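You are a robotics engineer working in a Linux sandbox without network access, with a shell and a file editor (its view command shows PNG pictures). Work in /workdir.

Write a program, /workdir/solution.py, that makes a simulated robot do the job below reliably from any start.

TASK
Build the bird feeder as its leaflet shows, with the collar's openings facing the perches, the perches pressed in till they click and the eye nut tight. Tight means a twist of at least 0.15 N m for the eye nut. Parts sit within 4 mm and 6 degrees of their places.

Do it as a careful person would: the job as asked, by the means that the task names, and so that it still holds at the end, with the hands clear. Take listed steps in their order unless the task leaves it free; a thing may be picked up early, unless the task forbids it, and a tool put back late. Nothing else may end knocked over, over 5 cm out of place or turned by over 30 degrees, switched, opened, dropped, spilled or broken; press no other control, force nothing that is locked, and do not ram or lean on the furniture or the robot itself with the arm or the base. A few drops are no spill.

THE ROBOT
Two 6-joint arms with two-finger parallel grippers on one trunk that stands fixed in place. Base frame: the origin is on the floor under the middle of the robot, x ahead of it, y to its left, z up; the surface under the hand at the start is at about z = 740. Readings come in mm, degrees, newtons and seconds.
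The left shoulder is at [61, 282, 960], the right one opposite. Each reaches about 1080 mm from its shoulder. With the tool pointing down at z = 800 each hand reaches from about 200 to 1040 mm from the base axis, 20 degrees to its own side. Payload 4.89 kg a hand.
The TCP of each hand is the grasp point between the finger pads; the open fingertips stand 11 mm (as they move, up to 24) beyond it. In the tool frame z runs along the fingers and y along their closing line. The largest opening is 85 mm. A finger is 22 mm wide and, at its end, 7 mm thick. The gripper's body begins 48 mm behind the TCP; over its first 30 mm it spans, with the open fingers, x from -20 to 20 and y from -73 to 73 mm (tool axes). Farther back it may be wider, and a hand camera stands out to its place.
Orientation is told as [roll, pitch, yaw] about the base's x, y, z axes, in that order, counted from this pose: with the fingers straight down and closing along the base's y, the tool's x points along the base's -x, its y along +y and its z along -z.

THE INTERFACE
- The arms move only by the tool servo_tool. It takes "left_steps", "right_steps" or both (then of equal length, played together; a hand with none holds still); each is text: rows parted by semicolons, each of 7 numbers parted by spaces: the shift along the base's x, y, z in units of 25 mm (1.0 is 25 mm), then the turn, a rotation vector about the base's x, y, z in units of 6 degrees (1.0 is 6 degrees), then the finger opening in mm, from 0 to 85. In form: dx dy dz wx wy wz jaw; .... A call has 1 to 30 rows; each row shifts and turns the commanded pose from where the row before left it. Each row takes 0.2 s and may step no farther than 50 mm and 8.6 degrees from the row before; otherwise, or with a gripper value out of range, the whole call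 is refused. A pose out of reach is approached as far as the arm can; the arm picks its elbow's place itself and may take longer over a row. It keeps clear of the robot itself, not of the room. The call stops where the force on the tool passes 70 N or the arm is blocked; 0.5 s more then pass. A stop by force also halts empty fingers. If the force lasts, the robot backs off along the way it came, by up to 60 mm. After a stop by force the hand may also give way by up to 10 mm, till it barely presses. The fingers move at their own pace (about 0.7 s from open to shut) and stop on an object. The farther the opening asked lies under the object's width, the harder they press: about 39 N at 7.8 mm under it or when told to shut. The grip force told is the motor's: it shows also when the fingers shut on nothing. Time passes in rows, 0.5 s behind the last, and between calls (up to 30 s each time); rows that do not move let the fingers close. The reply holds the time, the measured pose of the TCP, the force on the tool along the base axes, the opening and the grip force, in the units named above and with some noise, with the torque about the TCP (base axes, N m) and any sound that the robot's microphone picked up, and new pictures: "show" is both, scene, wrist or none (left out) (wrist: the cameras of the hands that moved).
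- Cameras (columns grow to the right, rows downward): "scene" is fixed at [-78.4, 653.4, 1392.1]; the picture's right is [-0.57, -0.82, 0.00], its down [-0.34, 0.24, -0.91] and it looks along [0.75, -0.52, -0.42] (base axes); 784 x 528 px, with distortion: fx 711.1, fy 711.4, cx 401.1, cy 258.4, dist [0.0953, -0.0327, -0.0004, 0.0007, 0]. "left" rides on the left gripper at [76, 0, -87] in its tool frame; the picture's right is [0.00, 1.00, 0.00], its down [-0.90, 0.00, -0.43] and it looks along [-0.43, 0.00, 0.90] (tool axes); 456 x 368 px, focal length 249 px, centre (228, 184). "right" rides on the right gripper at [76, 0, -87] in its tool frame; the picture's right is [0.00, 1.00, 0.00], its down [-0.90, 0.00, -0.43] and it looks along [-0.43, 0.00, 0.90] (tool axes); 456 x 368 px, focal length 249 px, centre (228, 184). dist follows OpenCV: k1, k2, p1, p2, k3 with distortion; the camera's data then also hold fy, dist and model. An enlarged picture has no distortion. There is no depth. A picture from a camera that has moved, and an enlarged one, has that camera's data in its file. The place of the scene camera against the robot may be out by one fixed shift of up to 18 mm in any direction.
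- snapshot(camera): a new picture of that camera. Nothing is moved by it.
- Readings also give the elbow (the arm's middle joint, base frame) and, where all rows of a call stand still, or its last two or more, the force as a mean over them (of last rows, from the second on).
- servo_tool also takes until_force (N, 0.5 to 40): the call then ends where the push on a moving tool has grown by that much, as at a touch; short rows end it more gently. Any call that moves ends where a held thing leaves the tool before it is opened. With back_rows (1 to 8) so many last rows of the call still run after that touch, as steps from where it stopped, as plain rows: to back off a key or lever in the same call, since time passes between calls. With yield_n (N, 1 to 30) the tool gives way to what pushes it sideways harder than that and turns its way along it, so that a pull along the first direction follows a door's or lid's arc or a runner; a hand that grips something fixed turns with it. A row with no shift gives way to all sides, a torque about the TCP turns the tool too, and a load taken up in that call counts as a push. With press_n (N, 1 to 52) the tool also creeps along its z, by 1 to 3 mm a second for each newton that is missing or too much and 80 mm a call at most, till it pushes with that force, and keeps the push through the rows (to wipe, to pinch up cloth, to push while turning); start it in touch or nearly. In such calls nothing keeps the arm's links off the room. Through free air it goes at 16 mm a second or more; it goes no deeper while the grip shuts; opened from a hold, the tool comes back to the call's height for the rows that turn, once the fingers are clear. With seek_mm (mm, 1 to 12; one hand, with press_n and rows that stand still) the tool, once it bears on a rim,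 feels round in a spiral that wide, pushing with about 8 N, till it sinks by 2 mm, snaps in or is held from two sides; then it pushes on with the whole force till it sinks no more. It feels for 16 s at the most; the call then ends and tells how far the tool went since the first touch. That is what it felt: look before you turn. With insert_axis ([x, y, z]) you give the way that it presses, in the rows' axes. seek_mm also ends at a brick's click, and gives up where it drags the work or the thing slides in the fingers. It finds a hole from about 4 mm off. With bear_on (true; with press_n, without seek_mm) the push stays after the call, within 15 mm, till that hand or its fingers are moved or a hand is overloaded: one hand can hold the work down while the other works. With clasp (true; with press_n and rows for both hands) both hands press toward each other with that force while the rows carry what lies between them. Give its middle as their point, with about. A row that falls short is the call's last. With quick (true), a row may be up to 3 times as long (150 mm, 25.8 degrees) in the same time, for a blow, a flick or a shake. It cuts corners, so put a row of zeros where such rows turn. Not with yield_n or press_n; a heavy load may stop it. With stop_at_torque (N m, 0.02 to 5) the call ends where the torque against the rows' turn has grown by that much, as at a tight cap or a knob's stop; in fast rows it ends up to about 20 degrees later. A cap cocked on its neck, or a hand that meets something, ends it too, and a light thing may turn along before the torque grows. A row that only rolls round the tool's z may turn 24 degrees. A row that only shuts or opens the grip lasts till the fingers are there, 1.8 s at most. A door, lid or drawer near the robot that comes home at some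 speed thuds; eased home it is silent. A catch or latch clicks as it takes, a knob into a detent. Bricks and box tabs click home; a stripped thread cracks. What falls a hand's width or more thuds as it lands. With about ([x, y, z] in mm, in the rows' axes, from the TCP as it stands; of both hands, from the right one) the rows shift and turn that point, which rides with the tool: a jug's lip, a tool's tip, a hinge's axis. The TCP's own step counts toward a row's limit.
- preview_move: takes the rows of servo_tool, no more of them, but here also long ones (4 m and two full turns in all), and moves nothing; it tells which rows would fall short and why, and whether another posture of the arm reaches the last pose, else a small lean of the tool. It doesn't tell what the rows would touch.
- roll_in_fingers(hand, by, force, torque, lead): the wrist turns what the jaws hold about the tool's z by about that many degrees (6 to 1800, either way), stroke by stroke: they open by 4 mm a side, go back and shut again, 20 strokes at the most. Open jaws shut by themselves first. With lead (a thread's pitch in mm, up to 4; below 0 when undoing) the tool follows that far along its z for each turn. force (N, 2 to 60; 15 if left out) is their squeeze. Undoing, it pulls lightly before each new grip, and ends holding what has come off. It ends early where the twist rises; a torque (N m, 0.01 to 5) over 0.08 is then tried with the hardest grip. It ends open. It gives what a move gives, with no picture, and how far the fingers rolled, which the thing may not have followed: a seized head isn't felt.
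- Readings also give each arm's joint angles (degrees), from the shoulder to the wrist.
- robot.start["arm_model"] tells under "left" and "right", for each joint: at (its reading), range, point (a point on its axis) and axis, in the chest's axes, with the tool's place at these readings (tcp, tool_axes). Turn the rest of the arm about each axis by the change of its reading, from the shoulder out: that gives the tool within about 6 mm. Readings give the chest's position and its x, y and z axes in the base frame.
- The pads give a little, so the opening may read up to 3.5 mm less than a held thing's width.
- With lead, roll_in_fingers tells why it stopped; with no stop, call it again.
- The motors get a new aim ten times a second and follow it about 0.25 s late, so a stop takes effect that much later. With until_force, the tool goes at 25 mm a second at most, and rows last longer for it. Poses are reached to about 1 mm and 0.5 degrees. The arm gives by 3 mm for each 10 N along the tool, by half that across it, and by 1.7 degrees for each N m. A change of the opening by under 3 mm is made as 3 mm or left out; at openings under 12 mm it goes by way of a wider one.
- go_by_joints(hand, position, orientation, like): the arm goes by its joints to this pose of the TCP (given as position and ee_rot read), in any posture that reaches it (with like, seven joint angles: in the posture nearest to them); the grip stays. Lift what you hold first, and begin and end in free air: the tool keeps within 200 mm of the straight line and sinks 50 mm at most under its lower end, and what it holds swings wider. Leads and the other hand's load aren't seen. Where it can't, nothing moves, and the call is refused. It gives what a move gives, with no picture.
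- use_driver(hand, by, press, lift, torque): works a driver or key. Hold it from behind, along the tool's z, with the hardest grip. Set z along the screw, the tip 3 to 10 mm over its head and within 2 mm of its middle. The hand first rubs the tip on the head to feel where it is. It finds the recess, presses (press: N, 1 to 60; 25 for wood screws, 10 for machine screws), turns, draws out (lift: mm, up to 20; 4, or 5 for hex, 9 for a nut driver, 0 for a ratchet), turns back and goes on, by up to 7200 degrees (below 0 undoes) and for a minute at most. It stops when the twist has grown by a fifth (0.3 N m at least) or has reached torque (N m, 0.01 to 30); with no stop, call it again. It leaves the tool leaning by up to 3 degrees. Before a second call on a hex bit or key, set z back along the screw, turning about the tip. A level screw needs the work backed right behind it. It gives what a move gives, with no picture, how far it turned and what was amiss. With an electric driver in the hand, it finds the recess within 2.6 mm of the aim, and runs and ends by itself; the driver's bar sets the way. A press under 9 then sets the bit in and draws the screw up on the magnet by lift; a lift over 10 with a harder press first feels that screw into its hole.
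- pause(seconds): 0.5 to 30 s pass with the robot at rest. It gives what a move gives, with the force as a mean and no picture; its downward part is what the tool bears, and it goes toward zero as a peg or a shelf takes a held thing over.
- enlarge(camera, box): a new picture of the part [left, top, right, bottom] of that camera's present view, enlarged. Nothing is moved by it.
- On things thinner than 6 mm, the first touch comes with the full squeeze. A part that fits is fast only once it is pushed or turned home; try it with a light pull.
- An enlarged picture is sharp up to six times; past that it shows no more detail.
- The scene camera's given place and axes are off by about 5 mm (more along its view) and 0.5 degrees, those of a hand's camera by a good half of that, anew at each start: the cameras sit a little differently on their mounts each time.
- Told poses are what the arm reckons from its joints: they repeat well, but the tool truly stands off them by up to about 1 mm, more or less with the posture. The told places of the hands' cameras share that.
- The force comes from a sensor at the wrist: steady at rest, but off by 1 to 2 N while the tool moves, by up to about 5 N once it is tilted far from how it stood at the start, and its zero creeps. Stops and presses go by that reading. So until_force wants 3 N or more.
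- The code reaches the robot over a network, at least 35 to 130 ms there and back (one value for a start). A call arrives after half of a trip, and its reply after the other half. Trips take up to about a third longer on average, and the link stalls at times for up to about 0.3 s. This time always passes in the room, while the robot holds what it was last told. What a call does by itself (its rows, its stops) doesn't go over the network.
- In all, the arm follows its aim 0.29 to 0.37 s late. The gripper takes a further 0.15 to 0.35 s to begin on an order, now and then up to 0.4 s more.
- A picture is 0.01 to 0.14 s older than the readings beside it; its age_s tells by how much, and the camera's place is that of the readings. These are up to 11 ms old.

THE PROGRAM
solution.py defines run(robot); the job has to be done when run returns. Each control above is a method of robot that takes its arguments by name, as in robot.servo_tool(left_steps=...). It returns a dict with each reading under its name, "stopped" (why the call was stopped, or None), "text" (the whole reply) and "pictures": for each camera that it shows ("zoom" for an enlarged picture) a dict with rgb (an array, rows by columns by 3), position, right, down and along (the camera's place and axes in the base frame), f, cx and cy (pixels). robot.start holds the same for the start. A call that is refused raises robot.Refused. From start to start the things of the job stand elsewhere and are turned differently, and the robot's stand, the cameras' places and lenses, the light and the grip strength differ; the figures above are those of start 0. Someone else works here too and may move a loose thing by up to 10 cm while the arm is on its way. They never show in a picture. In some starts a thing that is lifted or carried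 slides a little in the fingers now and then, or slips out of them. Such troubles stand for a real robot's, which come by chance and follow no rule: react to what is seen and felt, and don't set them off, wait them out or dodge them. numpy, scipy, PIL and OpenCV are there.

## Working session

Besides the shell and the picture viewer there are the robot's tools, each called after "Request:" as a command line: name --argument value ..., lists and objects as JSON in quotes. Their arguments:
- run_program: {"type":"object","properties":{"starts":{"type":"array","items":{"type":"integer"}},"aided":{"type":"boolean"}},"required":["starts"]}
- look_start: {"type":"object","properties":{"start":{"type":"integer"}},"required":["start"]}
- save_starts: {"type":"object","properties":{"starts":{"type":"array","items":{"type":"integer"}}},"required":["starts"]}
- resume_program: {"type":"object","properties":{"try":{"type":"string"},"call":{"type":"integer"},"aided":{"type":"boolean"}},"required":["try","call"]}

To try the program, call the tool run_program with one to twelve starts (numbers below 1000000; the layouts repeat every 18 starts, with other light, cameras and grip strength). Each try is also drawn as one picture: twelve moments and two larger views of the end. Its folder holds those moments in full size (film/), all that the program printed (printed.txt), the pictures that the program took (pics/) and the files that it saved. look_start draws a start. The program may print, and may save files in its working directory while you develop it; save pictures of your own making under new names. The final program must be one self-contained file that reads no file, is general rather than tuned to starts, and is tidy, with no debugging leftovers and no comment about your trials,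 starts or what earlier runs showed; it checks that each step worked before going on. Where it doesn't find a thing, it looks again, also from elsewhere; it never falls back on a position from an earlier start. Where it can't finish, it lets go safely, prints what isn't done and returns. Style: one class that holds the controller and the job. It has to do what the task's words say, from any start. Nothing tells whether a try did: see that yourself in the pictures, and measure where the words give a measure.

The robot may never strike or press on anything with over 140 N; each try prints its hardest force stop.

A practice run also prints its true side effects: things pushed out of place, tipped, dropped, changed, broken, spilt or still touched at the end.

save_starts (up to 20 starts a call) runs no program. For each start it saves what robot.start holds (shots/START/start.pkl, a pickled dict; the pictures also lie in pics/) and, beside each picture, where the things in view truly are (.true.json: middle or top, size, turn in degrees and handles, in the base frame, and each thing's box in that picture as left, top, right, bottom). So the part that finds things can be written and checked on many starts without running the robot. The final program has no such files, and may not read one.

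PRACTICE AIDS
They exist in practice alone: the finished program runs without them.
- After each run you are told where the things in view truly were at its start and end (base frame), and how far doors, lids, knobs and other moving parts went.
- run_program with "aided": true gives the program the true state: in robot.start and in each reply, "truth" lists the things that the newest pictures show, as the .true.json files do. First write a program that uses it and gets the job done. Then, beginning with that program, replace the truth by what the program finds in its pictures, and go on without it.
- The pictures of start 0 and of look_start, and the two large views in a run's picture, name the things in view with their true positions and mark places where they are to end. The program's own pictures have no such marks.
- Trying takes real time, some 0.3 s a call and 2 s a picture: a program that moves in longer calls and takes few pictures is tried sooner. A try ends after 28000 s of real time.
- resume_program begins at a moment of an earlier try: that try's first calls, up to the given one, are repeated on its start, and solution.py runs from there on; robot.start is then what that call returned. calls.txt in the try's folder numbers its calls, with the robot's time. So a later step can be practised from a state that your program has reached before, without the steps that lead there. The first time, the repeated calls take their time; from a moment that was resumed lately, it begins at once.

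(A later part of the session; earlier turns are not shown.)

```bash
cd /workdir; cat src/a_head.py src/b_arm.py
```

```text
"""Builds the bird feeder as its leaflet shows.

Lengths are in mm and angles in degrees. A pose is a 4 x 4 matrix; a part's own frame has
its origin in the middle of its underside and its z along its axis.
"""
import itertools
from types import SimpleNamespace

import cv2
import numpy as np
from scipy.spatial.transform import Rotation


def pose(position=(0, 0, 0), turn=(0, 0, 0)):
    """The pose at a position, turned by a rotation vector."""
    matrix = np.eye(4)
    matrix[:3, :3] = cv2.Rodrigues(np.radians(np.array(turn, float)))[0]
    matrix[:3, 3] = position
    return matrix


def inverse(place):
    return np.linalg.inv(place)


def carry(place, points):
    """Points of a frame, told in the frame that its pose is told in."""
    return np.asarray(points, float) @ place[:3, :3].T + place[:3, 3]


def raised(place, height):
    return pose((0, 0, height)) @ place


def turn_of(place):
    """The rotation vector of a pose."""
    return Rotation.from_matrix(place[:3, :3]).as_rotvec(degrees=True)


def yaw_of(place):
    return np.degrees(np.arctan2(-place[0, 1], place[1, 1]))


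def bearing_of(direction):
    return np.degrees(np.arctan2(direction[1], direction[0]))


def tilt_of(place):
    return np.degrees(np.arctan2(np.hypot(*place[:2, 2]), place[2, 2]))


def upright(place):
    return place[2, 2] > .9


def heading_of(place, rest):
    """The yaw of a part that stands on an end, or the way that the axis of a lying one points."""
    return bearing_of(place[:, 2]) if rest[0] % 180 else yaw_of(place)


def nearest_rest(rests, place):
    return min(rests, key=lambda rest: abs(rest[0] - tilt_of(place)))


def wrapped(angle, period=360):
    return (angle + period / 2) % period - period / 2


def sine(angle):
    return np.sin(np.radians(angle))


def cosine(angle):
    return np.cos(np.radians(angle))


def tool_pose(position, angles):
    """The tool's pose for a position and the roll, pitch and yaw that the robot tells."""
    matrix = pose(position)
    matrix[:3, :3] = Rotation.from_euler('xyz', angles, degrees=True).as_matrix() * (-1, 1, -1)
    return matrix


def angles_of(tool):
    """The roll, pitch and yaw of a tool pose."""
    return np.degrees(np.arctan2((tool[2, 1], tool[2, 0], -tool[1, 0]),
                                 (-tool[2, 2], np.hypot(*tool[:2, 0]), -tool[0, 0])))


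def turned(part, place, turn=(0, 180, 0)):
    """The pose of a part that is turned about its middle, or else end over end."""
    return place @ pose(part.middle, turn) @ pose(-part.middle)


def circle(radius, height, count=48, x=0):
    angles = np.arange(count) * 360 / count
    return np.c_[x + radius * cosine(angles), radius * sine(angles), np.full(count, height)]


def hull(*profile, place=pose(), count=48):
    """The corners of a convex solid of revolution, from its (radius, height) profile."""
    return carry(place, np.vstack([circle(radius, height, count) for radius, height in profile]))


def skin(*profile, place=pose()):
    """Points some 7 mm apart on the surface that a (radius, height) profile sweeps."""
    stations = [profile[-1]]
    for start, end in zip(profile, profile[1:]):
        count = int(np.hypot(*np.subtract(end, start)) / 7) + 1
        stations.extend(np.linspace(start, end, count, endpoint=False))
    return carry(place, np.vstack([circle(r, z, int(r * .9) + 3) for r, z in stations]))


def describe(**figures):
    """A kind of part.

    colour, solids, bore and creases give its looks, rims tell its two ends apart, and surface
    gives its bulk. rests lists how it can lie, as (tilt, yaw after which it looks the same,
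    height over the table); from a tilt of up to tips it falls upright by itself. Upright, it
    is gripped across width, depth behind the fingertips, which stay above its height floor,
    with the tool leaning by one of leans; otherwise at one of its pinches, each (point, turn
    of the fingers from across its axis, width). seat is its height in the feeder and entry
    its height when it first meets the feeder.
    """
    part = SimpleNamespace(**{'bore': (), 'creases': (), 'rims': (), 'pinches': (), 'tips': 0,
                              'flat': False, 'keyed': False, 'entry': ROD_TIP, **figures})
    part.corners = np.vstack(part.solids)
    part.radius = np.hypot(*part.surface[:, :2].T).max()
    part.height = part.surface[:, 2].max()
    part.middle = np.array([0, 0, (part.corners[:, 2].min() + part.corners[:, 2].max()) / 2])
    return part


ROW_UNITS = (25, 25, 25, 6, 6, 6)
TIME_LIMIT = 2400
TIGHT = .15
ROD_TIP = 178
NUT_HOME = 168
SOCKET_OFFSET = 58
BLOCK_PITCH = 70
ROUGH_APPROACH = 105
PERCH_BAR = pose((0, 0, 30), (90, 0, 0))
NUT_EYE = [pose((0, 0, 27), (30 * k, 0, 0)) @ pose((0, 12, 0)) for k in range(12)]
PARTS = {
    'dish': describe(
        colour='green', solids=[hull((77.8, 16), count=96)], keyed=True,
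        creases=[circle(74.3, 16, 96), circle(34, 10)]
        + [circle(r, 19, 20, side * SOCKET_OFFSET) for r in (9, 4) for side in (1, -1)],
        surface=np.vstack([skin((78, 0), (78, 16), (74, 16), (70, 6), (36, 6), (34, 10)),
                           skin((3, 10), (3, ROD_TIP))]
                          + [skin((9, 6), (9, 19), (4, 19), place=pose((x, 0, 0)))
                             for x in (SOCKET_OFFSET, -SOCKET_OFFSET)]),
        rests=[(0, 0, 0)], width=6, depth=12, floor=150, leans=(30, 20, 40), seat=0),
    'cone': describe(
        colour='yellow',
        solids=[hull((19.5, 0), (19.5, 4.4), (9, 17.5)), hull((9, 17.5), (9, 28))],
        creases=[circle(9, 28, 24), circle(4, 28, 16)],
        surface=skin((19.5, 0), (19.5, 4.4), (9, 17.5), (9, 28)),
        rests=[(0, 0, 0), (112, 360, 0)], tips=46,
        width=18, depth=8, floor=16.4, leans=(38, 43), seat=6,
        pinches=[((0, 0, 29.5), 0, 18), ((0, 0, 6), 0, 39)]),
    'collar': describe(
        colour='red', solids=[hull((28.9, 0), (28.9, 40))], keyed=True,
        bore=[circle(22, 0), circle(22, 28), circle(26.8, 40)], creases=[circle(28.9, 40)],
        rims=[circle(26.8, 40), circle(22, 0)],
        surface=skin((29, 0), (29, 40)), rests=[(0, 0, 0), (90, 180, 0)], tips=15,
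        width=58, depth=10, floor=17.3, leans=(38, 43), seat=6,
        pinches=[((0, 0, 24), 0, 58)]),
    'perch': describe(
        colour='black', keyed=True, flat=True,
        solids=[hull((4.8, -30), (5.9, -29), (5.9, 29), (4.8, 30), place=PERCH_BAR, count=24),
                hull((6.9, 10), (6.9, 30), count=24), hull((3.5, 0), (3.5, 10), count=12)],
        surface=np.vstack([skin((6, -30), (6, 30), place=PERCH_BAR),
                           skin((3.5, 0), (3.5, 10), (7, 10), (7, 30))]),
        rests=[(0, 180, 6), (90, 360, 0), (109, 360, 0)],
        width=14, depth=7, floor=18.4, leans=(30, 38, -30, -38), seat=11, entry=19,
        pinches=[((0, 0, 30), 0, 60), ((0, 0, 12), 0, 14), ((0, 0, 5), 0, 14)]
        + [((0, y, 30), 90, 12) for y in (19, -19, 29, -29)]),
    'tube': describe(
        colour='pale', solids=[hull((25, 0), (25, 100))],
        bore=[circle(22, 0), circle(22, 100)], creases=[circle(25, 100), circle(25, 0)],
        surface=skin((25, 0), (25, 100)), rests=[(0, 0, 0), (90, 180, 0)],
        width=50, depth=14, floor=70, leans=(30, 38, 45), seat=34,
        pinches=[((0, 0, 70), 0, 50), ((0, 0, 35), 0, 50)]),
    'top': describe(
        colour='red', solids=[hull((29, 0), (29, 13), (28, 14))], creases=[circle(4, 14, 16)],
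        surface=skin((29, 0), (29, 14), (4, 14)), rests=[(0, 0, 0), (90, 180, 0)], tips=60,
        rims=[circle(25.6, 0)],
        width=58, depth=7, floor=2, leans=(25, 32, 38), seat=126,
        pinches=[((0, 0, 13), 0, 58)]),
    'roof': describe(
        colour='green',
        solids=[hull((60, 0), (60, 3.4), (14, 25), count=72), hull((14, 25), (14, 37))],
        creases=[circle(14, 37, 32), circle(4, 37, 16)],
        surface=skin((60, 0), (60, 3.4), (14, 25), (14, 37)), rests=[(0, 0, 0)],
        width=27, depth=7, floor=25.7, leans=(20, 28, 35), seat=131,
        pinches=[((0, 0, 31), 0, 27)]),
    'nut': describe(
        colour='yellow', flat=True,
        solids=[hull((12.5, 0), (12.5, 12), (5, 16), count=32)]
        + [hull((2.4, -3.6), (2.4, 3.6), place=piece, count=10) for piece in NUT_EYE],
        surface=np.vstack([skin((12.5, 0), (12.5, 12), (5, 16))]
                          + [skin((2.4, 0), place=piece) for piece in NUT_EYE]),
        rests=[(108.5, 360, 0), (0, 180, 0)], tips=28,
        width=5, depth=8, floor=19, leans=(0, 20, -20, 35, -35), seat=174,
        pinches=[((0, 0, 7), 0, 25)]),
}
PERCHES = ('perch 1', 'perch 2')
ORDER = ('cone', 'collar', *PERCHES, 'tube', 'top', 'roof', 'nut')
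HANDS = ('left', 'right')
FALLEN_LEANS = (-50, -44, -36, -20, 0, 20, 36, 44)
PROBES = sorted(((1.4 * step + .7 * row, 1.2 * row, 0) for step in range(-6, 7)
                 for row in range(-3, 4)), key=lambda at: np.hypot(at[0] / 1.5, at[1]))[1:31]


def other_hand(hand):
    return HANDS[hand == 'left']


def part_of(name):
    return PARTS[name.split()[0]]


def fingertip(gap):
    """How far the fingertips stand beyond the TCP."""
    return np.sqrt(57 ** 2 - (gap / 2 - 5) ** 2) - 33


def hand_boxes(gap):
    """Boxes round the pad, finger, link, palm, body, plug and camera, for y >= 0."""
    tip, y = fingertip(gap), gap / 2
    return np.array([[(-11, y, tip - 20), (11, y + 8, tip)],
                     [(-13.5, y, tip - 40), (13.5, y + 15, tip - 20)],
                     [(-19, max(y - 12, min(y + 1, 8)), -46), (19, y + 28, tip - 38)],
                     [(-20, 0, -100), (20, max(66, y + 32), -46)],
                     [(-38, 0, -145), (38, 42, -100)],
                     [(-57, 0, -125), (-33, 20, -85)],
                     [(35, 0, -132), (101, 16, -84)]])


def hand_bottoms(tool, gap):
    """The height of the lowest corner of each of the hand's boxes."""
    (low, high), up = hand_boxes(gap).transpose(1, 0, 2), tool[2, :3]
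    return np.minimum(low * up, high * up) @ (1, 0, 1) - high[:, 1] * abs(up[1]) + tool[2, 3]


class FeederBuilder:
    """Finds the parts with the hand cameras and puts them together."""

    def __init__(self, robot):
        self.robot = robot
        self.reading = robot.start
        self.clicks = 0
        self.tight = False
        self.troubled = False
        self.dish_moves = 0
        self.sway = 0
        self.table = 740.
        self.arms = {hand: self.describe_arm(hand) for hand in HANDS}
        self.places = {}
        self.mounted = {}
        self.fallen = set()
        self.missed = []
        self.block = np.empty((0, 3))
        self.holes = []
        self.clutter = np.empty((0, 3))
        self.cells = np.stack(np.meshgrid(np.arange(400., 1300, 10), np.arange(-800., 700, 10),
                                          indexing='ij'), -1)
        self.room = np.zeros(self.cells.shape[:2])

    # ---- The arms

    def describe_arm(self, hand):
        model, picture = self.reading['arm_model'][hand], self.reading['pictures'][hand]
        points, across = np.array(model['point']), np.array(model['axis'][1])
        flat = points - np.outer(points @ across, across)
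        lengths = np.linalg.norm(np.diff(flat[[1, 3, 4, 6]], axis=0), axis=1)
        return SimpleNamespace(
            base=points[0] + self.reading['chest position'], upper=lengths[0], fore=lengths[1],
            link=abs((points[6] - points[5]) @ model['axis'][5]),
            tool=abs((model['tcp'] - points[5]) @ model['axis'][6]),
            offset=(points[6] - points[0]) @ across,
            mount=inverse(self.measured(hand)) @ self.told_camera(picture), correction=pose(),
            lens=(picture['f'], np.array([picture['cx'], picture['cy']]), picture['rgb'].shape),
            wood=np.array([.11, .22, 5.2]), aim=self.measured(hand), jaw=85., load=None)

    def measured(self, hand):
        return tool_pose(self.reading[hand + '_position'], self.reading[hand + '_ee_rot'])

    def gap(self, hand):
        return self.reading[hand + '_finger_gap']

    def force(self, hand):
        return np.array(self.reading.get(hand + '_mean force', self.reading[hand + '_ft_force']))

    def use(self, control, **arguments):
        """Uses a control of the robot, and counts the clicks that are heard."""
        try:
            reply = getattr(self.robot, control)(**arguments)
        except self.robot.Refused as refusal:
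            raise RuntimeError(f'the robot refused: {refusal}') from refusal
        self.clicks += any(word in str(reply.get('heard')) for word in ('snap', 'click'))
        return reply

    def servo(self, hand, steps, **options):
        """Plays steps (shift in mm, turn in degrees); tells whether they ran to their end."""
        arm = self.arms[hand]
        rows = [' '.join(f'{value:.4f}' for value in (*np.divide(step, ROW_UNITS), arm.jaw))
                for step in steps]
        for first in range(0, len(rows), 30):
            options[hand + '_steps'] = ';'.join(rows[first:first + 30])
            self.reading = self.use('servo_tool', **options)
            if self.reading['stopped']:
                arm.aim = self.measured(hand)
                return False
        return True

    @staticmethod
    def between(start, end, step, turn=8.):
        """Tool poses from start to end, no farther apart than step and turn."""
        first, last = np.r_[start[:3, 3], angles_of(start)], np.r_[end[:3, 3], angles_of(end)]
        change = np.abs(last - first)
        count = int(max(np.linalg.norm(change[:3]) / step,
                        np.hypot(change[4], change[3] + change[5]) / turn)) + 1
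        return [tool_pose(row[:3], row[3:]) for row in np.linspace(first, last, count + 1)]

    def glide(self, hand, target, step=35., rest=0, via=(), **options):
        """Moves the tool to a pose in straight lines; tells whether it got there without a stop."""
        arm = self.arms[hand]
        path = [arm.aim]
        for stop in (*via, target):
            path += self.between(path[-1], stop, step, 8.3)[1:]
        steps = [np.r_[after[:3, 3] - before[:3, 3], turn_of(after @ inverse(before))]
                 for before, after in zip(path, path[1:])]
        if not self.servo(hand, steps + [np.zeros(6)] * rest, **options):
            return False
        arm.aim, reached = target.copy(), self.measured(hand)
        if np.linalg.norm(self.force(hand)) < 3:
            if np.linalg.norm(reached[:3, 3] - target[:3, 3]) > 1.2:
                arm.aim[:3, 3] = reached[:3, 3]
            if np.linalg.norm(turn_of(reached @ inverse(target))) > 1.2:
                arm.aim[:3, :3] = reached[:3, :3]
        return True

    def move(self, hand, target, step=35., rest=1, via=()):
        """Moves through free air."""
        arrived = self.glide(hand, target, step, rest, via)
        self.check_hold(hand)
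        if not arrived:
            raise RuntimeError(f'the {hand} arm was stopped: {self.reading["stopped"]}')

    def set_jaw(self, hand, opening):
        self.arms[hand].jaw = min(opening, 85)
        self.servo(hand, [np.zeros(6)] * 4)

    def check_hold(self, hand):
        arm = self.arms[hand]
        if arm.load and self.gap(hand) < arm.load.width - min(4, arm.load.width / 2):
            load, arm.load = arm.load, None
            self.places[load.name] = self.settled(load.name, self.measured(hand) @ load.grip)
            self.fallen.add(load.name)
            raise RuntimeError(f'the {load.name} slipped out of the fingers')

    def links(self, hand, tool):
        """The reach and the roll that a pose leaves to spare, and the axes of the links."""
        arm, ahead = self.arms[hand], tool[:3, 2]
        wrist = tool[:3, 3] - arm.tool * ahead - arm.base
        bearing = np.degrees(np.arctan2(wrist[1], wrist[0]) - np.arcsin(
            np.clip(arm.offset / np.hypot(*wrist[:2]), -1, 1)))
        out = np.array([cosine(bearing), sine(bearing), 0])
        across = np.array([-out[1], out[0], 0])
        link = np.array([-ahead[2] * across[1], ahead[2] * across[0], ahead @ out])
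        bent = np.linalg.norm(link)
        link /= bent
        joint = wrist - arm.link * link
        span = np.hypot(joint @ out, joint[2])
        bend = (arm.upper ** 2 + span ** 2 - arm.fore ** 2) / (2 * arm.upper * span)
        slope = np.arctan2(joint[2], joint @ out) + np.arccos(min(bend, 1))
        elbow = arm.upper * (np.cos(slope) * out + (0, 0, np.sin(slope)))
        roll = np.degrees(np.arctan2(link @ tool[:3, 1], -link @ tool[:3, 0]))
        roll = max(abs(roll), abs(bearing - yaw_of(tool))) if bent > .45 else 180
        side = arm.offset * across
        axes = np.array([(elbow, joint - side), (joint - 1.1 * side, joint),
                         (joint - 15 * link, wrist), (wrist - 15 * ahead, wrist + 70 * ahead)])
        return arm.upper + arm.fore - span, 168 - roll, axes + arm.base

    def clearances(self, hand, tool, gap, cloud, load=None):
        """The room that is left round the hand's boxes, the arm's links and the load."""
        axes = self.links(hand, tool)[2]
        near = carry(inverse(tool), cloud)
        near = near[np.einsum('ij,ij->i', near, near) < 220 ** 2]
        low, high = hand_boxes(gap).transpose(1, 0, 2)
        folded = np.c_[near[:, 0], np.abs(near[:, 1]), near[:, 2]][:, None]
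        beyond = np.maximum(low - folded, folded - high)
        outside = np.maximum(beyond, 0)
        boxes = np.sqrt(np.einsum('ijk,ijk->ij', outside, outside).min(0, initial=1e4))
        if not boxes.all():
            boxes += np.minimum(beyond.max(2).min(0), 0)
        bottoms = hand_bottoms(tool, gap) - self.table
        offsets = cloud[cloud[:, 2] > axes[..., 2].min() - 110][:, None] - axes[:, 0]
        along = axes[:, 1] - axes[:, 0]
        share = np.clip((offsets * along).sum(2) / (along * along).sum(1), 0, 1)
        links = np.linalg.norm(offsets - share[..., None] * along, axis=2).min(0, initial=200)
        links = np.minimum(links, axes[..., 2].min(1) - self.table) - 52
        room = np.r_[np.minimum(boxes, bottoms) - (1, 1, 2, 4, 4, 4, 4), links]
        if load:
            part, local = part_of(load.name), carry(inverse(load.grip), near)
            apart = np.maximum(np.hypot(*local[:, :2].T) - part.radius,
                               np.abs(local[:, 2] - part.height / 2) - part.height / 2)
            bottom = carry(tool @ load.grip, part.surface)[:, 2].min() - self.table
            room = np.r_[room, min(apart.min(initial=100), bottom)]
        return room

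    def strain(self, hand, tool, gap, cloud, rise=0, graze=0):
        """How awkward a pose and the way straight up from it are; infinite if impossible."""
        reach, roll, _ = self.links(hand, tool)
        reach = min(reach, self.links(hand, raised(tool, rise))[0])
        if reach < 4 or roll < 0:
            return np.inf
        least = np.inf
        for height in np.linspace(0, rise, int(rise / 35) + 1 + (rise > 0)):
            least = np.minimum(least, self.clearances(hand, raised(tool, height), gap, cloud))
            if least.min() <= -graze:
                return np.inf
        crowding = (1.5 / (least[:2] + 2)).sum() + 12 / (least[2:].min() + 3)
        posture = 20 / reach + ((168 - roll) / 120) ** 2 + 10 * max(tool[2, 2] + .6, 0)
        return crowding + 4 * (least.min() <= 0) + posture

    def obstacles(self, without=None):
        """Points on everything that stands on the table, but for one part and what it bears."""
        return np.vstack([self.block, self.clutter] + [
            carry(place, part_of(name).surface) for name, place in self.things(without).items()])

    def things(self, without=None):
        """The poses of all parts that are not in a hand."""
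        gone = {without, *(arm.load.name for arm in self.arms.values() if arm.load)}
        if 'dish' in gone:
            gone.update(self.mounted)
        seats = {name: self.places['dish'] @ seat for name, seat in self.mounted.items()}
        return {name: place for name, place in {**self.places, **seats}.items() if name not in gone}

    def within_reach(self, hand, tool):
        """The pose, drawn toward the shoulder as far as it takes to reach it."""
        inward = (self.arms[hand].base - tool[:3, 3]) * (1, 1, 0)
        while self.links(hand, tool)[0] < 3.5:
            tool = pose(inward / np.linalg.norm(inward) * 6) @ tool
        return tool

    def route(self, hand, start, end, step):
        """Tool poses from start to end, straight but for where that is out of reach."""
        return [self.within_reach(hand, tool) for tool in self.between(start, end, step)]

    def travel(self, hand, target, opening=None):
        """Takes a hand up, over everything in its way, and down to a pose with a new opening."""
        arm = self.arms[hand]
        self.park(other_hand(hand))
        cloud, gap = self.obstacles(), self.gap(hand) if opening is None else opening
        step, margins = (25, (20, 12, 6)) if arm.load else (35, (35, 20, 10))

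        def clear(start, end, gap, margin, load=None):
            return all(self.clearances(hand, tool, gap, cloud, load).min() > margin
                       for tool in self.route(hand, start, end, step))

        lowest, widest = min(arm.aim[2, 3], target[2, 3]), max(gap, self.gap(hand))
        for margin, level in itertools.product(margins, lowest + np.arange(0, 350, 25)):
            first, second = (raised(end, max(level - end[2, 3], 0)) for end in (arm.aim, target))
            if clear(first, second, widest, margin, arm.load) and clear(second, target, gap, -1):
                break
        else:
            raise RuntimeError(f'the {hand} hand finds no free way')
        for start, end in ((arm.aim, first), (first, second), (second, target)):
            if end is second and opening is not None:
                arm.jaw = opening
            if end is target and opening is not None and abs(self.gap(hand) - opening) > 4:
                self.set_jaw(hand, opening)
            if np.abs(end - start).max() > .01:
                path = self.route(hand, start, end, step)
                self.move(hand, path[-1], step + 8, 1, path[1:-1])

    def park(self, hand):
        """Draws a hand back to its own side, above everything on the table."""
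        arm = self.arms[hand]
        home = tool_pose((430, arm.base[1] * 1.1, self.table + 330), (0, 0, 0))
        if np.linalg.norm(arm.aim[:3, 3] - home[:3, 3]) > 20:
            rise = self.table + 300 - arm.aim[2, 3]
            if rise > 10:
                path = self.route(hand, arm.aim, raised(arm.aim, rise), 40)
                self.move(hand, path[-1], 48, 0, path[1:-1])
            self.move(hand, home, 48, 0, self.route(hand, arm.aim, home, 40)[1:-1])
```

```bash
cd /workdir; cat src/e_plan.py
```

```text
    # ---- Planning

    def at_rest(self, name, place):
        """Whether a part rests on the table, or stands in the block, in one of its usual ways."""
        part = part_of(name)
        rest, lowest = nearest_rest(part.rests, place), carry(place, part.surface)[:, 2].min()
        return (abs(tilt_of(place) - rest[0]) < 8 and abs(lowest - self.table - rest[2]) < 5
                and not (part.flat and abs(place[2, 1]) > .14))

    def upright_grasps(self, name, place):
        """The ways to take an upright part."""
        part = part_of(name)
        floor = NUT_HOME + 1.5 if name == 'dish' and 'roof' in self.mounted else part.floor
        opening = self.letting_go(name, part.width) if name in self.mounted else part.width + 24
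        yaws = yaw_of(place) + np.array([90, -90]) if part.flat else np.arange(-150, 151, 15)
        for yaw, (rank, lean) in itertools.product(yaws, enumerate(part.leans)):
            point = (0, 0, floor + part.depth * cosine(lean) + 11 * sine(abs(lean)))
            tool = tool_pose(carry(place, point), (0, -lean, wrapped(yaw)))
            yield SimpleNamespace(
                cost=.4 * rank, point=point, width=part.width, opening=opening,
                tool=tool @ pose((0, 0, part.depth - fingertip(part.width))))

    def fallen_grasps(self, name, place):
        """The ways to take a part that lies on its side or stands on its head."""
        part, lying = part_of(name), place[2, 2] > -.97
        lowest = carry(place, part.surface)[:, 2].min()
        ground = lowest + .5 if lowest > self.table + 3 else self.table
        yaws = bearing_of(place[:, 2]) + np.array([0, 180]) if lying else np.arange(-90, 91, 30)
        if part.flat:
            yaws = bearing_of(place[:, 1]) + np.array([90, -90])
        spins = (0, 20, -20) if lying and not part.flat else (0,)
        fits = [(24, 0), (11, 0)]
        if name in self.fallen:
            fits += itertools.product((15, 6), (.35, .7, 1))
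        for (rank, (point, turn, width)), yaw, lean, spin, (play, shallow) in itertools.product(
                enumerate(part.pinches), yaws, FALLEN_LEANS, spins, fits):
            middle = carry(place, point)
            headroom = middle[2] - ground - 1.8 - 11 * sine(abs(lean))
            depth = np.clip(headroom / cosine(lean), 5, 9)
            higher = max(depth * cosine(lean) - headroom, 0)
            higher += shallow * max(depth * cosine(lean) + 11 * sine(abs(lean)) - higher, 0)
            tool = tool_pose((0, 0, 0), (0, -lean, wrapped(yaw + turn)))
            tool = pose(middle + (0, 0, higher), spin * place[:3, 2]) @ tool
            yield SimpleNamespace(
                cost=(min(rank, 2) + abs(spin) / 20 + 24 / play - 1 + higher / 3 + 3 * shallow
                      + 6 * upright(place)),
                point=point, width=width, opening=width + play,
                tool=tool @ pose((0, 0, depth - fingertip(width))))

    def rough_grasp(self, name):
        """The easiest way to pinch a part anyhow, coming in along the fingers, or None."""
        part, place, cloud = part_of(name), self.places[name], self.obstacles(name)
        corners, options = carry(place, part.corners), []
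        for hand, yaw, lean, (depth, height) in itertools.product(
                HANDS, range(-120, 121, 10), (20, 36, 44, 48), ((5, 3), (0, 3), (2, 7))):
            tool = tool_pose(carry(place, part.middle), (0, -lean, yaw))
            span = carry(inverse(tool), corners)[:, 1]
            tool = tool @ pose((0, (span.min() + span.max()) / 2, depth - fingertip(20)))
            lowest = carry(tool, (11, 0, fingertip(20)))[2]
            tool = raised(tool, max(corners[:, 2].min() + height - lowest, 0))
            opening, cost = np.ptp(span) + 9, 0
            if opening > 85 or self.clearances(hand, tool, np.ptp(span), cloud)[0] < -2.5:
                continue
            for back in range(0, ROUGH_APPROACH + 1, 15):
                if cost < np.inf:
                    there = tool @ pose((0, 0, -back))
                    cost = max(cost, self.strain(hand, there, opening, cloud, graze=1.6))
            if cost < np.inf:
                options.append(SimpleNamespace(cost=cost + self.doubt(tool) + height - depth / 3,
                                               hand=hand, tool=tool, opening=opening))
        return min(options, key=lambda way: way.cost, default=None)

    def doubt(self, tool):
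        """The extra cost of a grip that has failed before."""
        return sum(3 for other in self.missed if np.abs((tool - other) * (30, 30, 30, 1)).max() < 4)

    def holding(self, name, grip, goal):
        """The tool pose that holds a part at a goal. On the table it may be left to tip upright."""
        part, tool = part_of(name), goal @ inverse(grip)
        if not (part.flat or upright(goal)):
            tool = min((goal @ pose(turn=(0, 0, side - bearing_of(grip[1]))) @ inverse(grip)
                        for side in (90, -90)), key=lambda tool: tool[2, 2])
        up = tool[2, :3]
        lean = np.degrees(np.arctan2(-up[0], -up[2]))
        allowed = np.clip(lean, -48, 44)
        if abs(up[1]) > .45:
            return None
        if lean == allowed:
            return tool
        allowed = np.clip(allowed, lean - part.tips, lean + part.tips)
        steepest = -78 if name in self.fallen else -48
        if not steepest <= allowed <= 44 or goal[2, 3] > self.table + 1:
            return None
        tool = tool_pose((0, 0, 0), (0, -allowed, yaw_of(tool)))
        place = tool @ grip
        tool[:3, 3] = goal[:3, 3] - (*place[:2, 3], carry(place, part.corners)[:, 2].min())
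        lowest = (hand_bottoms(tool, 25) - (1.5, 1.5, 3, 9, 9, 9, 9)).min()
        return raised(tool, max(self.table - lowest, 0))

    def plan(self, name, place, goals, hands=HANDS):
        """The easiest way to take a part from a pose to one of the goals, or None.

        A goal is a cost, a pose of the part and the height from which it is lowered there.
        """
        if not goals:
            return None
        cloud, top = self.obstacles(name), carry(place, part_of(name).surface)[:, 2].max()
        picks, best, known, graze = [], None, {}, 1.6 * (name in self.fallen)
        grasps = list(self.upright_grasps(name, place)) if upright(place) else []
        if not grasps or (name in PERCHES and name in {*self.fallen, *self.mounted}):
            grasps += self.fallen_grasps(name, place)
        for grasp, hand in itertools.product(grasps, hands):
            tips = carry(grasp.tool, [(x, 0, fingertip(grasp.width)) for x in (-11, 11)])
            pick = SimpleNamespace(**vars(grasp), hand=hand, rise=top + 12 - tips[:, 2].min())
            pick.opening = min(pick.opening, 85)
            pick.cost += (self.strain(hand, pick.tool, pick.opening, cloud, pick.rise, graze)
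                          + 10 * abs(pick.tool[:3, 1] @ place[:3, 2]) * upright(place))
            if pick.cost < np.inf and (upright(place) or self.clearances(
                    hand, pick.tool, pick.width, cloud)[0] > -1 - graze):
                pick.cost += self.doubt(pick.tool)
                picks.append(pick)
        for pick in sorted(picks, key=lambda pick: pick.cost):
            grip, opening = inverse(pick.tool) @ place, self.letting_go(name, pick.width)
            for extra, goal, drop in goals:
                if pick.cost + extra >= (best.cost if best else np.inf):
                    continue
                there = self.holding(name, grip, goal)
                if there is None or (name == 'nut' and drop > 25 and there[2, 2] > -.99):
                    continue
                key = (pick.hand, opening, *np.round(np.r_[there[:3, 3] / 2, angles_of(there)]))
                if key not in known:
                    known[key] = self.strain(pick.hand, there, opening, cloud, drop)
                cost = pick.cost + extra + known[key] + abs(yaw_of(there) - yaw_of(pick.tool)) / 150
                if cost < (best.cost if best else np.inf):
                    best = SimpleNamespace(**{**vars(pick), 'cost': cost}, goal=goal, drop=drop,
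                                           final=True)
        return best

    @staticmethod
    def letting_go(name, width):
        """The opening with which a part is let go."""
        return width + (8 if name in PERCHES else 14)

    def seats(self, name):
        """The goals that are a part's place in the feeder."""
        part, dish = part_of(name), self.places['dish']
        drop = part.entry - part.seat + (25 if part.entry == ROD_TIP else 35)
        places = [dish @ pose((0, 0, part.seat))]
        if name in PERCHES:
            taken = [seat[0, 3] for other, seat in self.mounted.items() if other in PERCHES]
            places = [places[0] @ pose((x, 0, 0)) for x in (SOCKET_OFFSET, -SOCKET_OFFSET)
                      if not any(x * other > 0 for other in taken)]
        yaws = yaw_of(dish) + np.array([0, 180]) if part.keyed else np.arange(-180, 180, 15)
        return [(0, pose(place[:3, 3], (0, 0, yaw)), drop) for place in places for yaw in yaws]

    def mounting(self, name, place, hands=HANDS):
        """The easiest way to take a part from a pose straight to its place in the feeder."""
        if not self.at_rest(name, place) or not (upright(place) or name in PERCHES):
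            return None
        if name == 'nut':
            hands = [hand for hand in hands if self.screwing_room(hand, self.places['dish']) > 8]
        return self.plan(name, place, self.seats(name), hands)

    def correction(self, name, hands=HANDS):
        """The easiest way to grip a part in the feeder and to seat it properly, or None."""
        part, dish, place = part_of(name), self.places['dish'], self.things()[name]
        yaw = yaw_of(place) - part.keyed * wrapped(yaw_of(self.mounted[name]), 180)
        goal = pose((*place[:2, 3], dish[2, 3] + part.seat), (0, 0, yaw))
        return self.plan(name, place, [(0, goal, 30)], hands)

    def screwing_room(self, hand, dish):
        """The reach that an arm has to spare with its tool upright over the rod."""
        return self.links(hand, tool_pose(carry(dish, (0, 0, ROD_TIP + 60)), (0, 0, 0)))[0]

    def free_spots(self, name):
        """Points of the table for a part, each with its room and its distance from the edges."""
        part = part_of(name)
        free = self.room > part.radius + 25
        spots, cloud = self.cells[free], self.obstacles(name)[::3, :2]
        apart = np.array([np.linalg.norm(cloud - spot, axis=1).min() for spot in spots])
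        return np.c_[spots, np.full(len(spots), self.table)], apart - part.radius, self.room[free]

    def better_spots(self, name, shun=None):
        """Some spots of the table near a part that are free and easy to reach, the best first."""
        spots, room, inside = self.free_spots(name)
        users = [hand for hand in HANDS
                 if name != 'nut' or self.screwing_room(hand, self.places['dish']) > 8] or HANDS
        distances = np.array([np.linalg.norm(spots - self.arms[hand].base, axis=1)
                              for hand in users])
        costs = (np.linalg.norm(spots - self.places[name][:3, 3], axis=1) / 250
                 + 40 / np.clip(room, 1, 90) + np.maximum(140 - inside, 0) / 45
                 + np.maximum(distances.min(0) - 790, 0) / 40
                 + np.maximum(distances.max(0) - 870, 0) / 80)
        if shun is not None:
            room[np.linalg.norm(spots - shun, axis=1) < 170] = 0
        chosen = []
        for index in np.argsort(costs):
            if room[index] > 25 and len(chosen) < 8 and all(
                    np.linalg.norm(spots[index] - spot) > 50 for spot in chosen):
                chosen.append(spots[index])
        return chosen

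    def staging(self, name, shun=None):
        """A way to stand a part where it is easier to take, or else to lay it down turned."""
        part, place, spots = part_of(name), self.places[name], self.better_spots(name, shun)
        holes, way = self.holes if upright(place) or self.at_rest(name, place) else [], None
        for spot in holes if name in PERCHES else spots:
            sequels = [self.mounting(name, pose(spot, (0, 0, yaw)))
                       for yaw in range(0, 180 if part.keyed or part.flat else 1, 30)]
            goals = [(sequel.cost * (len(sequels) > 1), pose(spot, (0, 0, yaw)), 25)
                     for yaw in range(0, 360, 15 if upright(place) else 30)
                     if (sequel := sequels[yaw // 30 % len(sequels)])]
            if way := self.plan(name, place, goals):
                break
        if upright(place) or (way and (way.cost < 18 or name not in self.fallen)):
            return way
        return min(filter(None, (way, self.laying(name, spots))),
                   key=lambda option: option.cost, default=None)

    def laying(self, name, spots):
        """A way to lay a fallen part down at one of some spots, best with its top to the robot."""
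        part, place = part_of(name), self.places[name]
        rest = nearest_rest([rest for rest in part.rests if rest[0] % 180] or [(90, 0, 0)], place)
        heading, middle, goals = heading_of(place, rest), carry(place, part.middle), []
        for (rank, spot), yaw in itertools.product(enumerate(spots), range(0, 360, 15)):
            cost, far = rank / 2 + abs(yaw - 180) / 30, np.linalg.norm(spot - middle) > 80
            new = far or abs(wrapped(yaw - heading)) > 20 or not self.at_rest(name, place)
            if new and abs(yaw - 180) <= 60 and part.height > part.radius:
                goals.append((cost, self.resting(part, rest, yaw, spot), 25))
            if far and yaw % 30 == 0:
                goal = pose(spot, (0, 0, yaw - heading)) @ pose(-middle) @ place
                lowest = carry(goal, part.surface)[:, 2].min()
                goals.append((cost + 8, raised(goal, self.table + 4 - lowest), 25))
        return self.plan(name, place, goals)

    def next_move(self, name):
        """The way to a part's place in the feeder, or first to a better place on the table."""
        way = self.mounting(name, self.places[name])
        if not (way and way.cost < 9):
            other = self.staging(name)
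            if other and not (way and way.cost < other.cost):
                other.final = False
                return other
        return way

    def can_finish(self, dish, easily=True):
        """Goes through the job in thought: whether it can be done with the dish at a pose."""
        if max(self.screwing_room(hand, dish) for hand in HANDS) < (20 if easily else 10):
            return False
        known = self.places, self.mounted
        self.places, self.mounted = {**self.places, 'dish': dish}, dict(self.mounted)
        try:
            for name in [name for name in ORDER if name in known[0] and name not in known[1]]:
                place = self.places[name]
                standing = self.at_rest(name, place) and upright(place)
                if not (standing or (name == 'nut' and name not in self.fallen)):
                    del self.places[name]
                    continue
                for _ in range(3):
                    way = self.next_move(name)
                    if not way or (easily and way.cost > 8):
                        return False
                    self.places[name] = way.goal
                    if way.final:
                        break
                self.mounted[name] = inverse(dish) @ self.places.pop(name)
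            return True
        finally:
            self.places, self.mounted = known

    def dish_goal(self):
        """The nearest free pose of the dish in which the arms can finish the feeder, or None."""
        dish = self.places['dish']
        turns = (0,) if 'perch 2' in self.mounted else (0, -25, 25, -55, 55, 90)
        options = sorted(
            ((np.linalg.norm(spot - dish[:3, 3]) / 40 + abs(turn) / 30 + 10 / room, turn, spot)
             for spot, room, _ in zip(*self.free_spots('dish')) for turn in turns
             if room > 12 and max(self.screwing_room(hand, pose(spot)) for hand in HANDS) > 26),
            key=lambda option: option[0])
        tried = []
        for _, turn, spot in options:
            if len(tried) < 16 and not any(
                    turn == other and np.linalg.norm(spot - there) < 35 for other, there in tried):
                tried.append((turn, spot))
                goal = pose(spot, (0, 0, yaw_of(dish) + turn))
                if self.plan('dish', dish, [(0, goal, 15)]) and self.can_finish(goal):
                    return goal
        if tried and max(self.screwing_room(hand, dish) for hand in HANDS) < 10:
            return pose(tried[0][1], (0, 0, yaw_of(dish)))
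        return None
```

```bash
cd /workdir; cat src/f_job.py
```

```text
    # ---- Handling

    def take(self, name, way):
        """Grips a part that has just been measured."""
        hand, part, place = way.hand, part_of(name), self.things()[name]
        self.travel(hand, raised(way.tool, way.rise), way.opening)
        view = self.close_up(hand, name, place)
        seen, agreeing = self.fit([view], part, place, (3, 3, .5, .2, .2, 2))
        shift = carry(inverse(self.camera(view)), [seen[:3, 3], place[:3, 3]]).T @ (1, -1)
        if agreeing < .25 or np.linalg.norm(shift * (1, 1, .5)) > 4 + 8 * (name in self.fallen):
            raise RuntimeError(f'the {name} is not where it was')
        self.reach_for(name, way)
        self.shut(hand, name, way.width)
        self.missed.pop()
        grip = inverse(self.measured(hand)) @ place
        grip[1, 3] -= carry(grip, way.point)[1]
        self.arms[hand].load = SimpleNamespace(name=name, grip=grip, width=self.gap(hand),
                                               origin=place)

    def reach_for(self, name, way):
        """Brings the open fingers gently round a part; the grip counts as missed till it holds."""
        self.missed.append(way.tool)
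        if not self.glide(way.hand, way.tool, 5, 1, until_force=7):
            if np.linalg.norm((self.measured(way.hand) - way.tool)[:3, 3]) > 3:
                raise RuntimeError(f'the fingers met something on the way to the {name}')

    def shut(self, hand, name, width=None):
        """Shuts the fingers on a part, and checks its width if that is known."""
        self.arms[hand].jaw = 0
        self.servo(hand, [np.zeros(6)] * 8)
        least, most = (width - min(4.5, width / 2), width + 3) if width else (3, 85)
        if not least < self.gap(hand) < most:
            raise RuntimeError(f'the fingers did not get hold of the {name}')

    def lift(self, name, way):
        """Takes a part off the table and makes sure that it has come along."""
        self.take(name, way)
        place = self.places[name]
        standing = upright(place) and self.at_rest(name, place)
        if standing and name in PERCHES:
            self.holes = [np.r_[place[:2, 3], self.table + PARTS['perch'].rests[0][2]]]
        self.move(way.hand, raised(self.arms[way.hand].aim, 8 if name == 'dish' else 18), 6)
        if name != 'dish' and self.follow_load(way.hand) > 4 and standing:
            self.lower(way.hand, way.tool)
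            self.let_go(way.hand)
            raise RuntimeError(f'the {name} slid in the fingers')

    def lower(self, hand, tool, beyond=3):
        """Lowers the tool to a pose till it touches; tells how far above the pose it stayed."""
        arm = self.arms[hand]
        free = self.measured(hand)[2, 3] - tool[2, 3] < 14 or self.glide(
            hand, raised(tool, 6), 4, until_force=6)
        if free:
            self.glide(hand, raised(tool, -beyond), 1.5, 1, until_force=4)
        self.check_hold(hand)
        arm.aim[:3, 3] = self.measured(hand)[:3, 3]
        return arm.aim[2, 3] - tool[2, 3]

    def let_go(self, hand):
        """Opens the fingers and lifts them clear of what they held."""
        arm = self.arms[hand]
        load, arm.load = arm.load, None
        top = carry(arm.aim @ load.grip, part_of(load.name).surface)[:, 2].max()
        self.set_jaw(hand, self.letting_go(load.name, load.width))
        self.move(hand, raised(arm.aim, max(top + 40 - arm.aim[2, 3], 30)), 15)

    def set_down(self, hand, goal, drop):
        """Sets the held part down on the table, or stands a perch in the block."""
        load = self.arms[hand].load
        tool = self.holding(load.name, load.grip, goal)
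        if tool is None:
            raise RuntimeError(f'the {load.name} has turned too far in the fingers')
        self.travel(hand, raised(tool, drop))
        if load.name in PERCHES and upright(goal):
            self.feel_in(hand, goal, 14)
        else:
            self.lower(hand, tool, 6)
        place = self.measured(hand) @ load.grip
        self.places[load.name] = self.settled(load.name, place)
        self.mounted.pop(load.name, None)
        self.let_go(hand)

    def put_aside(self, hand):
        """Sets the held part down as it is, on a free spot near where it came from."""
        arm = self.arms[hand]
        load, cloud = arm.load, self.obstacles()
        part, (spots, room, _) = part_of(load.name), self.free_spots(load.name)
        costs = np.linalg.norm(spots - load.origin[:3, 3], axis=1) + 3000 / np.clip(room, 1, 60)
        for spot, there in itertools.product(spots[np.argsort(costs)[:120]],
                                             (load.origin, arm.aim @ load.grip)):
            goal = pose(spot - there[:3, 3]) @ there
            goal = raised(goal, self.table - carry(goal, part.surface)[:, 2].min())
            tool = self.holding(load.name, load.grip, goal)
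            if tool is not None and self.strain(hand, tool, load.width + 14, cloud, 40) < np.inf:
                return self.set_down(hand, goal, 40)
        self.lower(hand, raised(arm.aim, self.table - arm.aim[2, 3]))
        return self.let_go(hand)

    def insert(self, name, way):
        """Brings the held part to its place in the feeder; tells whether it went all the way."""
        hand, part = way.hand, part_of(name)
        seat = inverse(self.places['dish']) @ way.goal
        above = raised(way.goal @ inverse(self.arms[hand].load.grip), way.drop)
        try:
            self.travel(hand, above)
        finally:
            if np.linalg.norm((self.measured(hand) - above)[:2, 3]) < 50:
                self.mounted[name] = seat
        slid = self.follow_load(hand)
        self.follow_dish(hand)
        goal, load = self.places['dish'] @ seat, self.arms[hand].load
        if slid and self.strain(hand, goal @ inverse(load.grip), load.width, self.obstacles(),
                                way.drop) == np.inf:
            raise RuntimeError(f'the {name} slid too far in the fingers')
        return self.feel_in(hand, goal, part.entry - part.seat + 4)

    def feel_in(self, hand, goal, height):
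        """Lowers the held part to a goal from a height, feeling for the way where it is stopped."""
        arm = self.arms[hand]
        name, grip = arm.load.name, arm.load.grip
        tool = pose(goal[:3, 3], (0, 0, yaw_of(goal))) @ inverse(grip)
        if np.linalg.norm(turn_of(tool @ inverse(arm.aim))) < 1.2:
            tool[:3, :3] = arm.aim[:3, :3]
        self.move(hand, raised(tool, height + 2), 10)
        tool[:3, 3] = goal[:3, 3] - self.measured(hand)[:3, :3] @ grip[:3, 3]
        self.move(hand, raised(tool, height), 10)
        engaged = 8 if name == 'tube' else part_of(name).entry - part_of(name).seat - 4
        aim, least = tool, np.inf
        while (short := self.lower(hand, aim)) > 1.5:
            if short < least - 5:
                tool, least = aim, short
                probes = list(carry(pose(turn=(0, 0, yaw_of(tool))), PROBES))
                probes = probes[:6] if short < engaged else probes
            if not probes and short < engaged:
                return False
            if not probes:
                raise RuntimeError(f'the {name} does not go in')
            aim = pose(probes.pop(0)) @ tool
            self.move(hand, raised(arm.aim, 4), 4, 0)
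            self.move(hand, raised(aim, arm.aim[2, 3] - aim[2, 3]), 4)
        return True

    def click_home(self, name):
        """Presses on the middle of a perch with the edge of the shut fingertips till it clicks."""
        place = self.things()[name]
        bar, cloud = carry(place, (0, 0, 36)), self.obstacles(name)
        options = []
        for hand, turn, lean in itertools.product(HANDS, (90, -90), (8, 18, 30, 38)):
            for side in (1, -1):
                tool = tool_pose(bar, (0, -side * lean, wrapped(yaw_of(place) + turn)))
                tool = tool @ pose((-10 * side, 0, -fingertip(0)))
                options.append((self.strain(hand, tool, 0, cloud, 20) + lean / 20, hand, tool))
        cost, hand, tool = min(options, key=lambda option: option[0])
        if cost == np.inf:
            raise RuntimeError(f'the {name} cannot be pressed')
        self.travel(hand, raised(tool, 13), 0)
        if abs(self.lower(hand, tool, 5)) > 4.5:
            raise RuntimeError(f'the fingers missed the {name}')
        for _ in range(35):
            sunk = tool[2, 3] - self.measured(hand)[2, 3]
            if self.clicks or self.force(hand)[2] > 56 or sunk > 8:
                break
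            self.glide(hand, raised(self.arms[hand].aim, -1.5), 1.5, 2)
        self.move(hand, raised(tool, 25), 10)
        if not self.clicks:
            raise RuntimeError(f'the {name} does not click')

    def twist(self, hand):
        return self.reading[hand + '_wrist_torque'][2]

    def screw(self, hand):
        """Turns the nut down by half turns, pressing so that the feeder does not turn along."""
        arm, idle = self.arms[hand], self.twist(hand)
        last = np.degrees(np.arctan2(*(self.places['dish'][:3, 3] - arm.base)[1::-1])) - 125
        for _ in range(24):
            if yaw_of(arm.aim) < last + 30:
                load, arm.load = arm.load, None
                self.set_jaw(hand, 42)
                back = tool_pose(arm.aim[:3, 3], (0, 0, yaw_of(arm.aim) + 180))
                self.move(hand, raised(back, 1))
                self.shut(hand, 'nut', PARTS['nut'].width)
                arm.load = load
            angle = min(yaw_of(arm.aim) - last, 180)
            count = int(angle / 7.5) + 1
            free = self.servo(hand, [(0, 0, 0, 0, 0, -angle / count)] * count, press_n=8,
                              stop_at_torque=.12)
            self.tight = not free and self.tighten(hand, idle)
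            arm.aim = self.measured(hand)
            if self.tight:
                return

    def tighten(self, hand, idle):
        """Turns on in small steps, pressing ever harder; tells whether the twist is reached."""
        for press in range(12, 25):
            self.servo(hand, [(0, 0, 0, 0, 0, -1)] * 3 + [np.zeros(6)] * 2, press_n=press)
            if self.twist(hand) - idle > 2 * TIGHT:
                break
        return self.twist(hand) - idle > 1.5 * TIGHT

    # ---- The job

    def persist(self, step, *arguments, tries=4):
        """Runs a step again, after clearing the hands, as long as something gets in its way."""
        for attempt in range(tries):
            self.sway = (0, 0, 25, -25, 45, -45)[attempt % 6]
            try:
                if attempt:
                    self.clear_hands()
                return step(*arguments)
            except Exception as trouble:
                self.report(trouble)
            if self.reading['time_s'] > TIME_LIMIT:
                break
        raise RuntimeError('giving up')

    def report(self, trouble):
        print(f'Trouble: {trouble}.')
        self.troubled = True

    def clear_hands(self):
        """Puts down what a hand holds and lifts the fingers clear."""
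        for hand, arm in self.arms.items():
            if arm.load:
                self.put_aside(hand)
            if arm.aim[2, 3] < self.table + 260:
                self.set_jaw(hand, max(arm.jaw, self.gap(hand) + 8))
                self.glide(hand, self.within_reach(
                    hand, raised(arm.aim, self.table + 260 - arm.aim[2, 3])), 20)

    def nearest(self, name):
        """The hand that is nearest to a part."""
        if name not in self.things():
            self.survey()
        if name not in self.things():
            raise RuntimeError(f'the {name} is not to be seen')
        point = self.things()[name][:3, 3]
        return min(HANDS, key=lambda hand: np.linalg.norm(point - self.arms[hand].base))

    def decide(self, name, planner):
        """Plans a move of a part, and plans it again once the hand has had a close look."""
        nearest = self.nearest(name)
        way, measured = planner(name), []
        while (hand := way.hand if way else nearest) not in measured:
            self.measure(hand, name)
            way, measured = planner(name), measured + [hand]
        return way

    def place_dish(self):
        """Moves the dish till the arms can finish the feeder; tells whether it was moved."""
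        self.troubled, moved = False, False
        while self.dish_moves < 6 and not self.can_finish(self.places['dish'], not self.mounted):
            self.dish_moves += 1
            goal = self.dish_goal()
            way = goal is not None and self.decide(
                'dish', lambda name: self.plan(name, self.places[name], [(0, goal, 15)]))
            if not way:
                break
            self.lift('dish', way)
            self.set_down(way.hand, goal, way.drop)
            self.measure(way.hand, 'dish')
            moved = True
        return moved

    def make_room(self, name, planner):
        """Moves a neighbour away that keeps the hands from a part; tells whether there was one."""
        point = self.things()[name][:3, 3]
        for other in [other for other in ORDER if other != name and other in self.places]:
            if other in self.mounted or np.linalg.norm(self.places[other][:3, 3] - point) > 220:
                continue
            place = self.places.pop(other)
            helps, self.places[other] = planner(name), place
            if helps and (way := self.decide(other, lambda other: self.staging(other, point))):
                self.lift(other, way)
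                self.set_down(way.hand, way.goal, way.drop)
                return True
        return False

    def pull_out(self, name):
        """Takes a part anyhow from where no proper grip reaches it; tells whether it could."""
        place, spots, way = self.places[name], self.better_spots(name), self.rough_grasp(name)
        if not (way and spots):
            return False
        hand, back = way.hand, way.tool @ pose((0, 0, -ROUGH_APPROACH))
        self.fallen.add(name)
        self.travel(hand, back, way.opening)
        try:
            self.reach_for(name, way)
            self.shut(hand, name)
            self.arms[hand].load = SimpleNamespace(
                name=name, grip=inverse(self.measured(hand)) @ place, width=self.gap(hand),
                origin=pose(spots[0] - place[:3, 3]) @ place)
        finally:
            self.move(hand, back, 10)
        self.put_aside(hand)
        return True

    def fetch(self, name):
        """Takes a part so that it can be fitted, by way of the table if it needs a new grip."""
        for _ in range(6):
            way = self.decide(name, self.next_move)
            if not (way or self.make_room(name, self.next_move) or self.place_dish()
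                    or self.pull_out(name)):
                break
            if not way or (self.troubled and self.place_dish()):
                continue
            self.lift(name, way)
            if way.final:
                return way
            self.set_down(way.hand, way.goal, way.drop)
        raise RuntimeError(f'the arms find no way to fit the {name}')

    def sits(self, name, fussy):
        """Whether a part was seen to sit as it should, if fussy with a wide margin."""
        seat, part = self.mounted[name], part_of(name)
        if name == 'nut':
            return self.tight and seat[2, 3] < NUT_HOME + 3
        height, turn = (2.5, 2.5) if fussy else (3.5, 5)
        return (seat[2, 3] < part.seat + height
                and (not part.keyed or abs(wrapped(yaw_of(seat), 180)) < turn))

    def set_right(self, hand, name):
        """Grips a part in the feeder again, to seat it or screw it on, or makes room for that."""
        way = self.correction(name, [hand])
        if not way and self.correction(name):
            hand = other_hand(hand)
            self.inspect(hand, name)
            way = self.correction(name, [hand])
        if not way:
            self.make_room(name, self.correction)
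            return
        place = self.things()[name]
        self.take(name, way)
        if name == 'nut':
            self.screw(hand)
        else:
            self.feel_in(hand, way.goal, max(place[2, 3] - way.goal[2, 3], 0) + .5)
        self.release(hand)

    def release(self, hand):
        """Leaves the held part in the feeder."""
        load = self.arms[hand].load
        seat = inverse(self.places['dish']) @ self.measured(hand) @ load.grip
        self.mounted[load.name] = pose(seat[:3, 3], (0, 0, yaw_of(seat)))
        self.places.pop(load.name, None)
        self.let_go(hand)

    def mount(self, name):
        """Fits a part, and sets it right till it is felt or seen to sit as it should."""
        if self.troubled:
            self.measure(self.nearest('dish'), 'dish')
        part = part_of(name)
        if name in self.mounted:
            hand = self.nearest(name)
        else:
            way = self.fetch(name)
            hand, self.clicks, self.tight = way.hand, 0, False
            seated = self.insert(name, way)
            if name == 'nut':
                self.screw(hand)
            self.release(hand)
            if seated and not (part.keyed or part.flat):
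                return
        for attempt in range(5):
            self.inspect(hand, name)
            if self.sits(name, attempt < 3) or (self.clicks and attempt > 1):
                break
            self.set_right(hand, name)
        else:
            raise RuntimeError(f'the {name} does not sit as it should')
        if name in PERCHES and not self.clicks:
            self.click_home(name)

    def prepare(self):
        """Sees how the nut lies, as that bears on where the dish should be, and moves the dish."""
        if self.troubled:
            self.measure(self.nearest('dish'), 'dish')
        self.measure(self.nearest('nut'), 'nut')
        self.place_dish()

    def build(self):
        left = list(ORDER)
        try:
            self.persist(self.survey)
            for hand in HANDS:
                self.persist(self.calibrate, hand)
            self.persist(self.prepare, tries=6)
            for name in ORDER:
                self.persist(self.mount, name, tries=10)
                left.remove(name)
                print(f'Fitted the {name}.')
        except RuntimeError:
            print('Not done:', ', '.join(left))
        try:
            self.clear_hands()
            for hand in HANDS:
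                self.park(hand)
        except RuntimeError as trouble:
            self.report(trouble)


def run(robot):
    FeederBuilder(robot).build()
```

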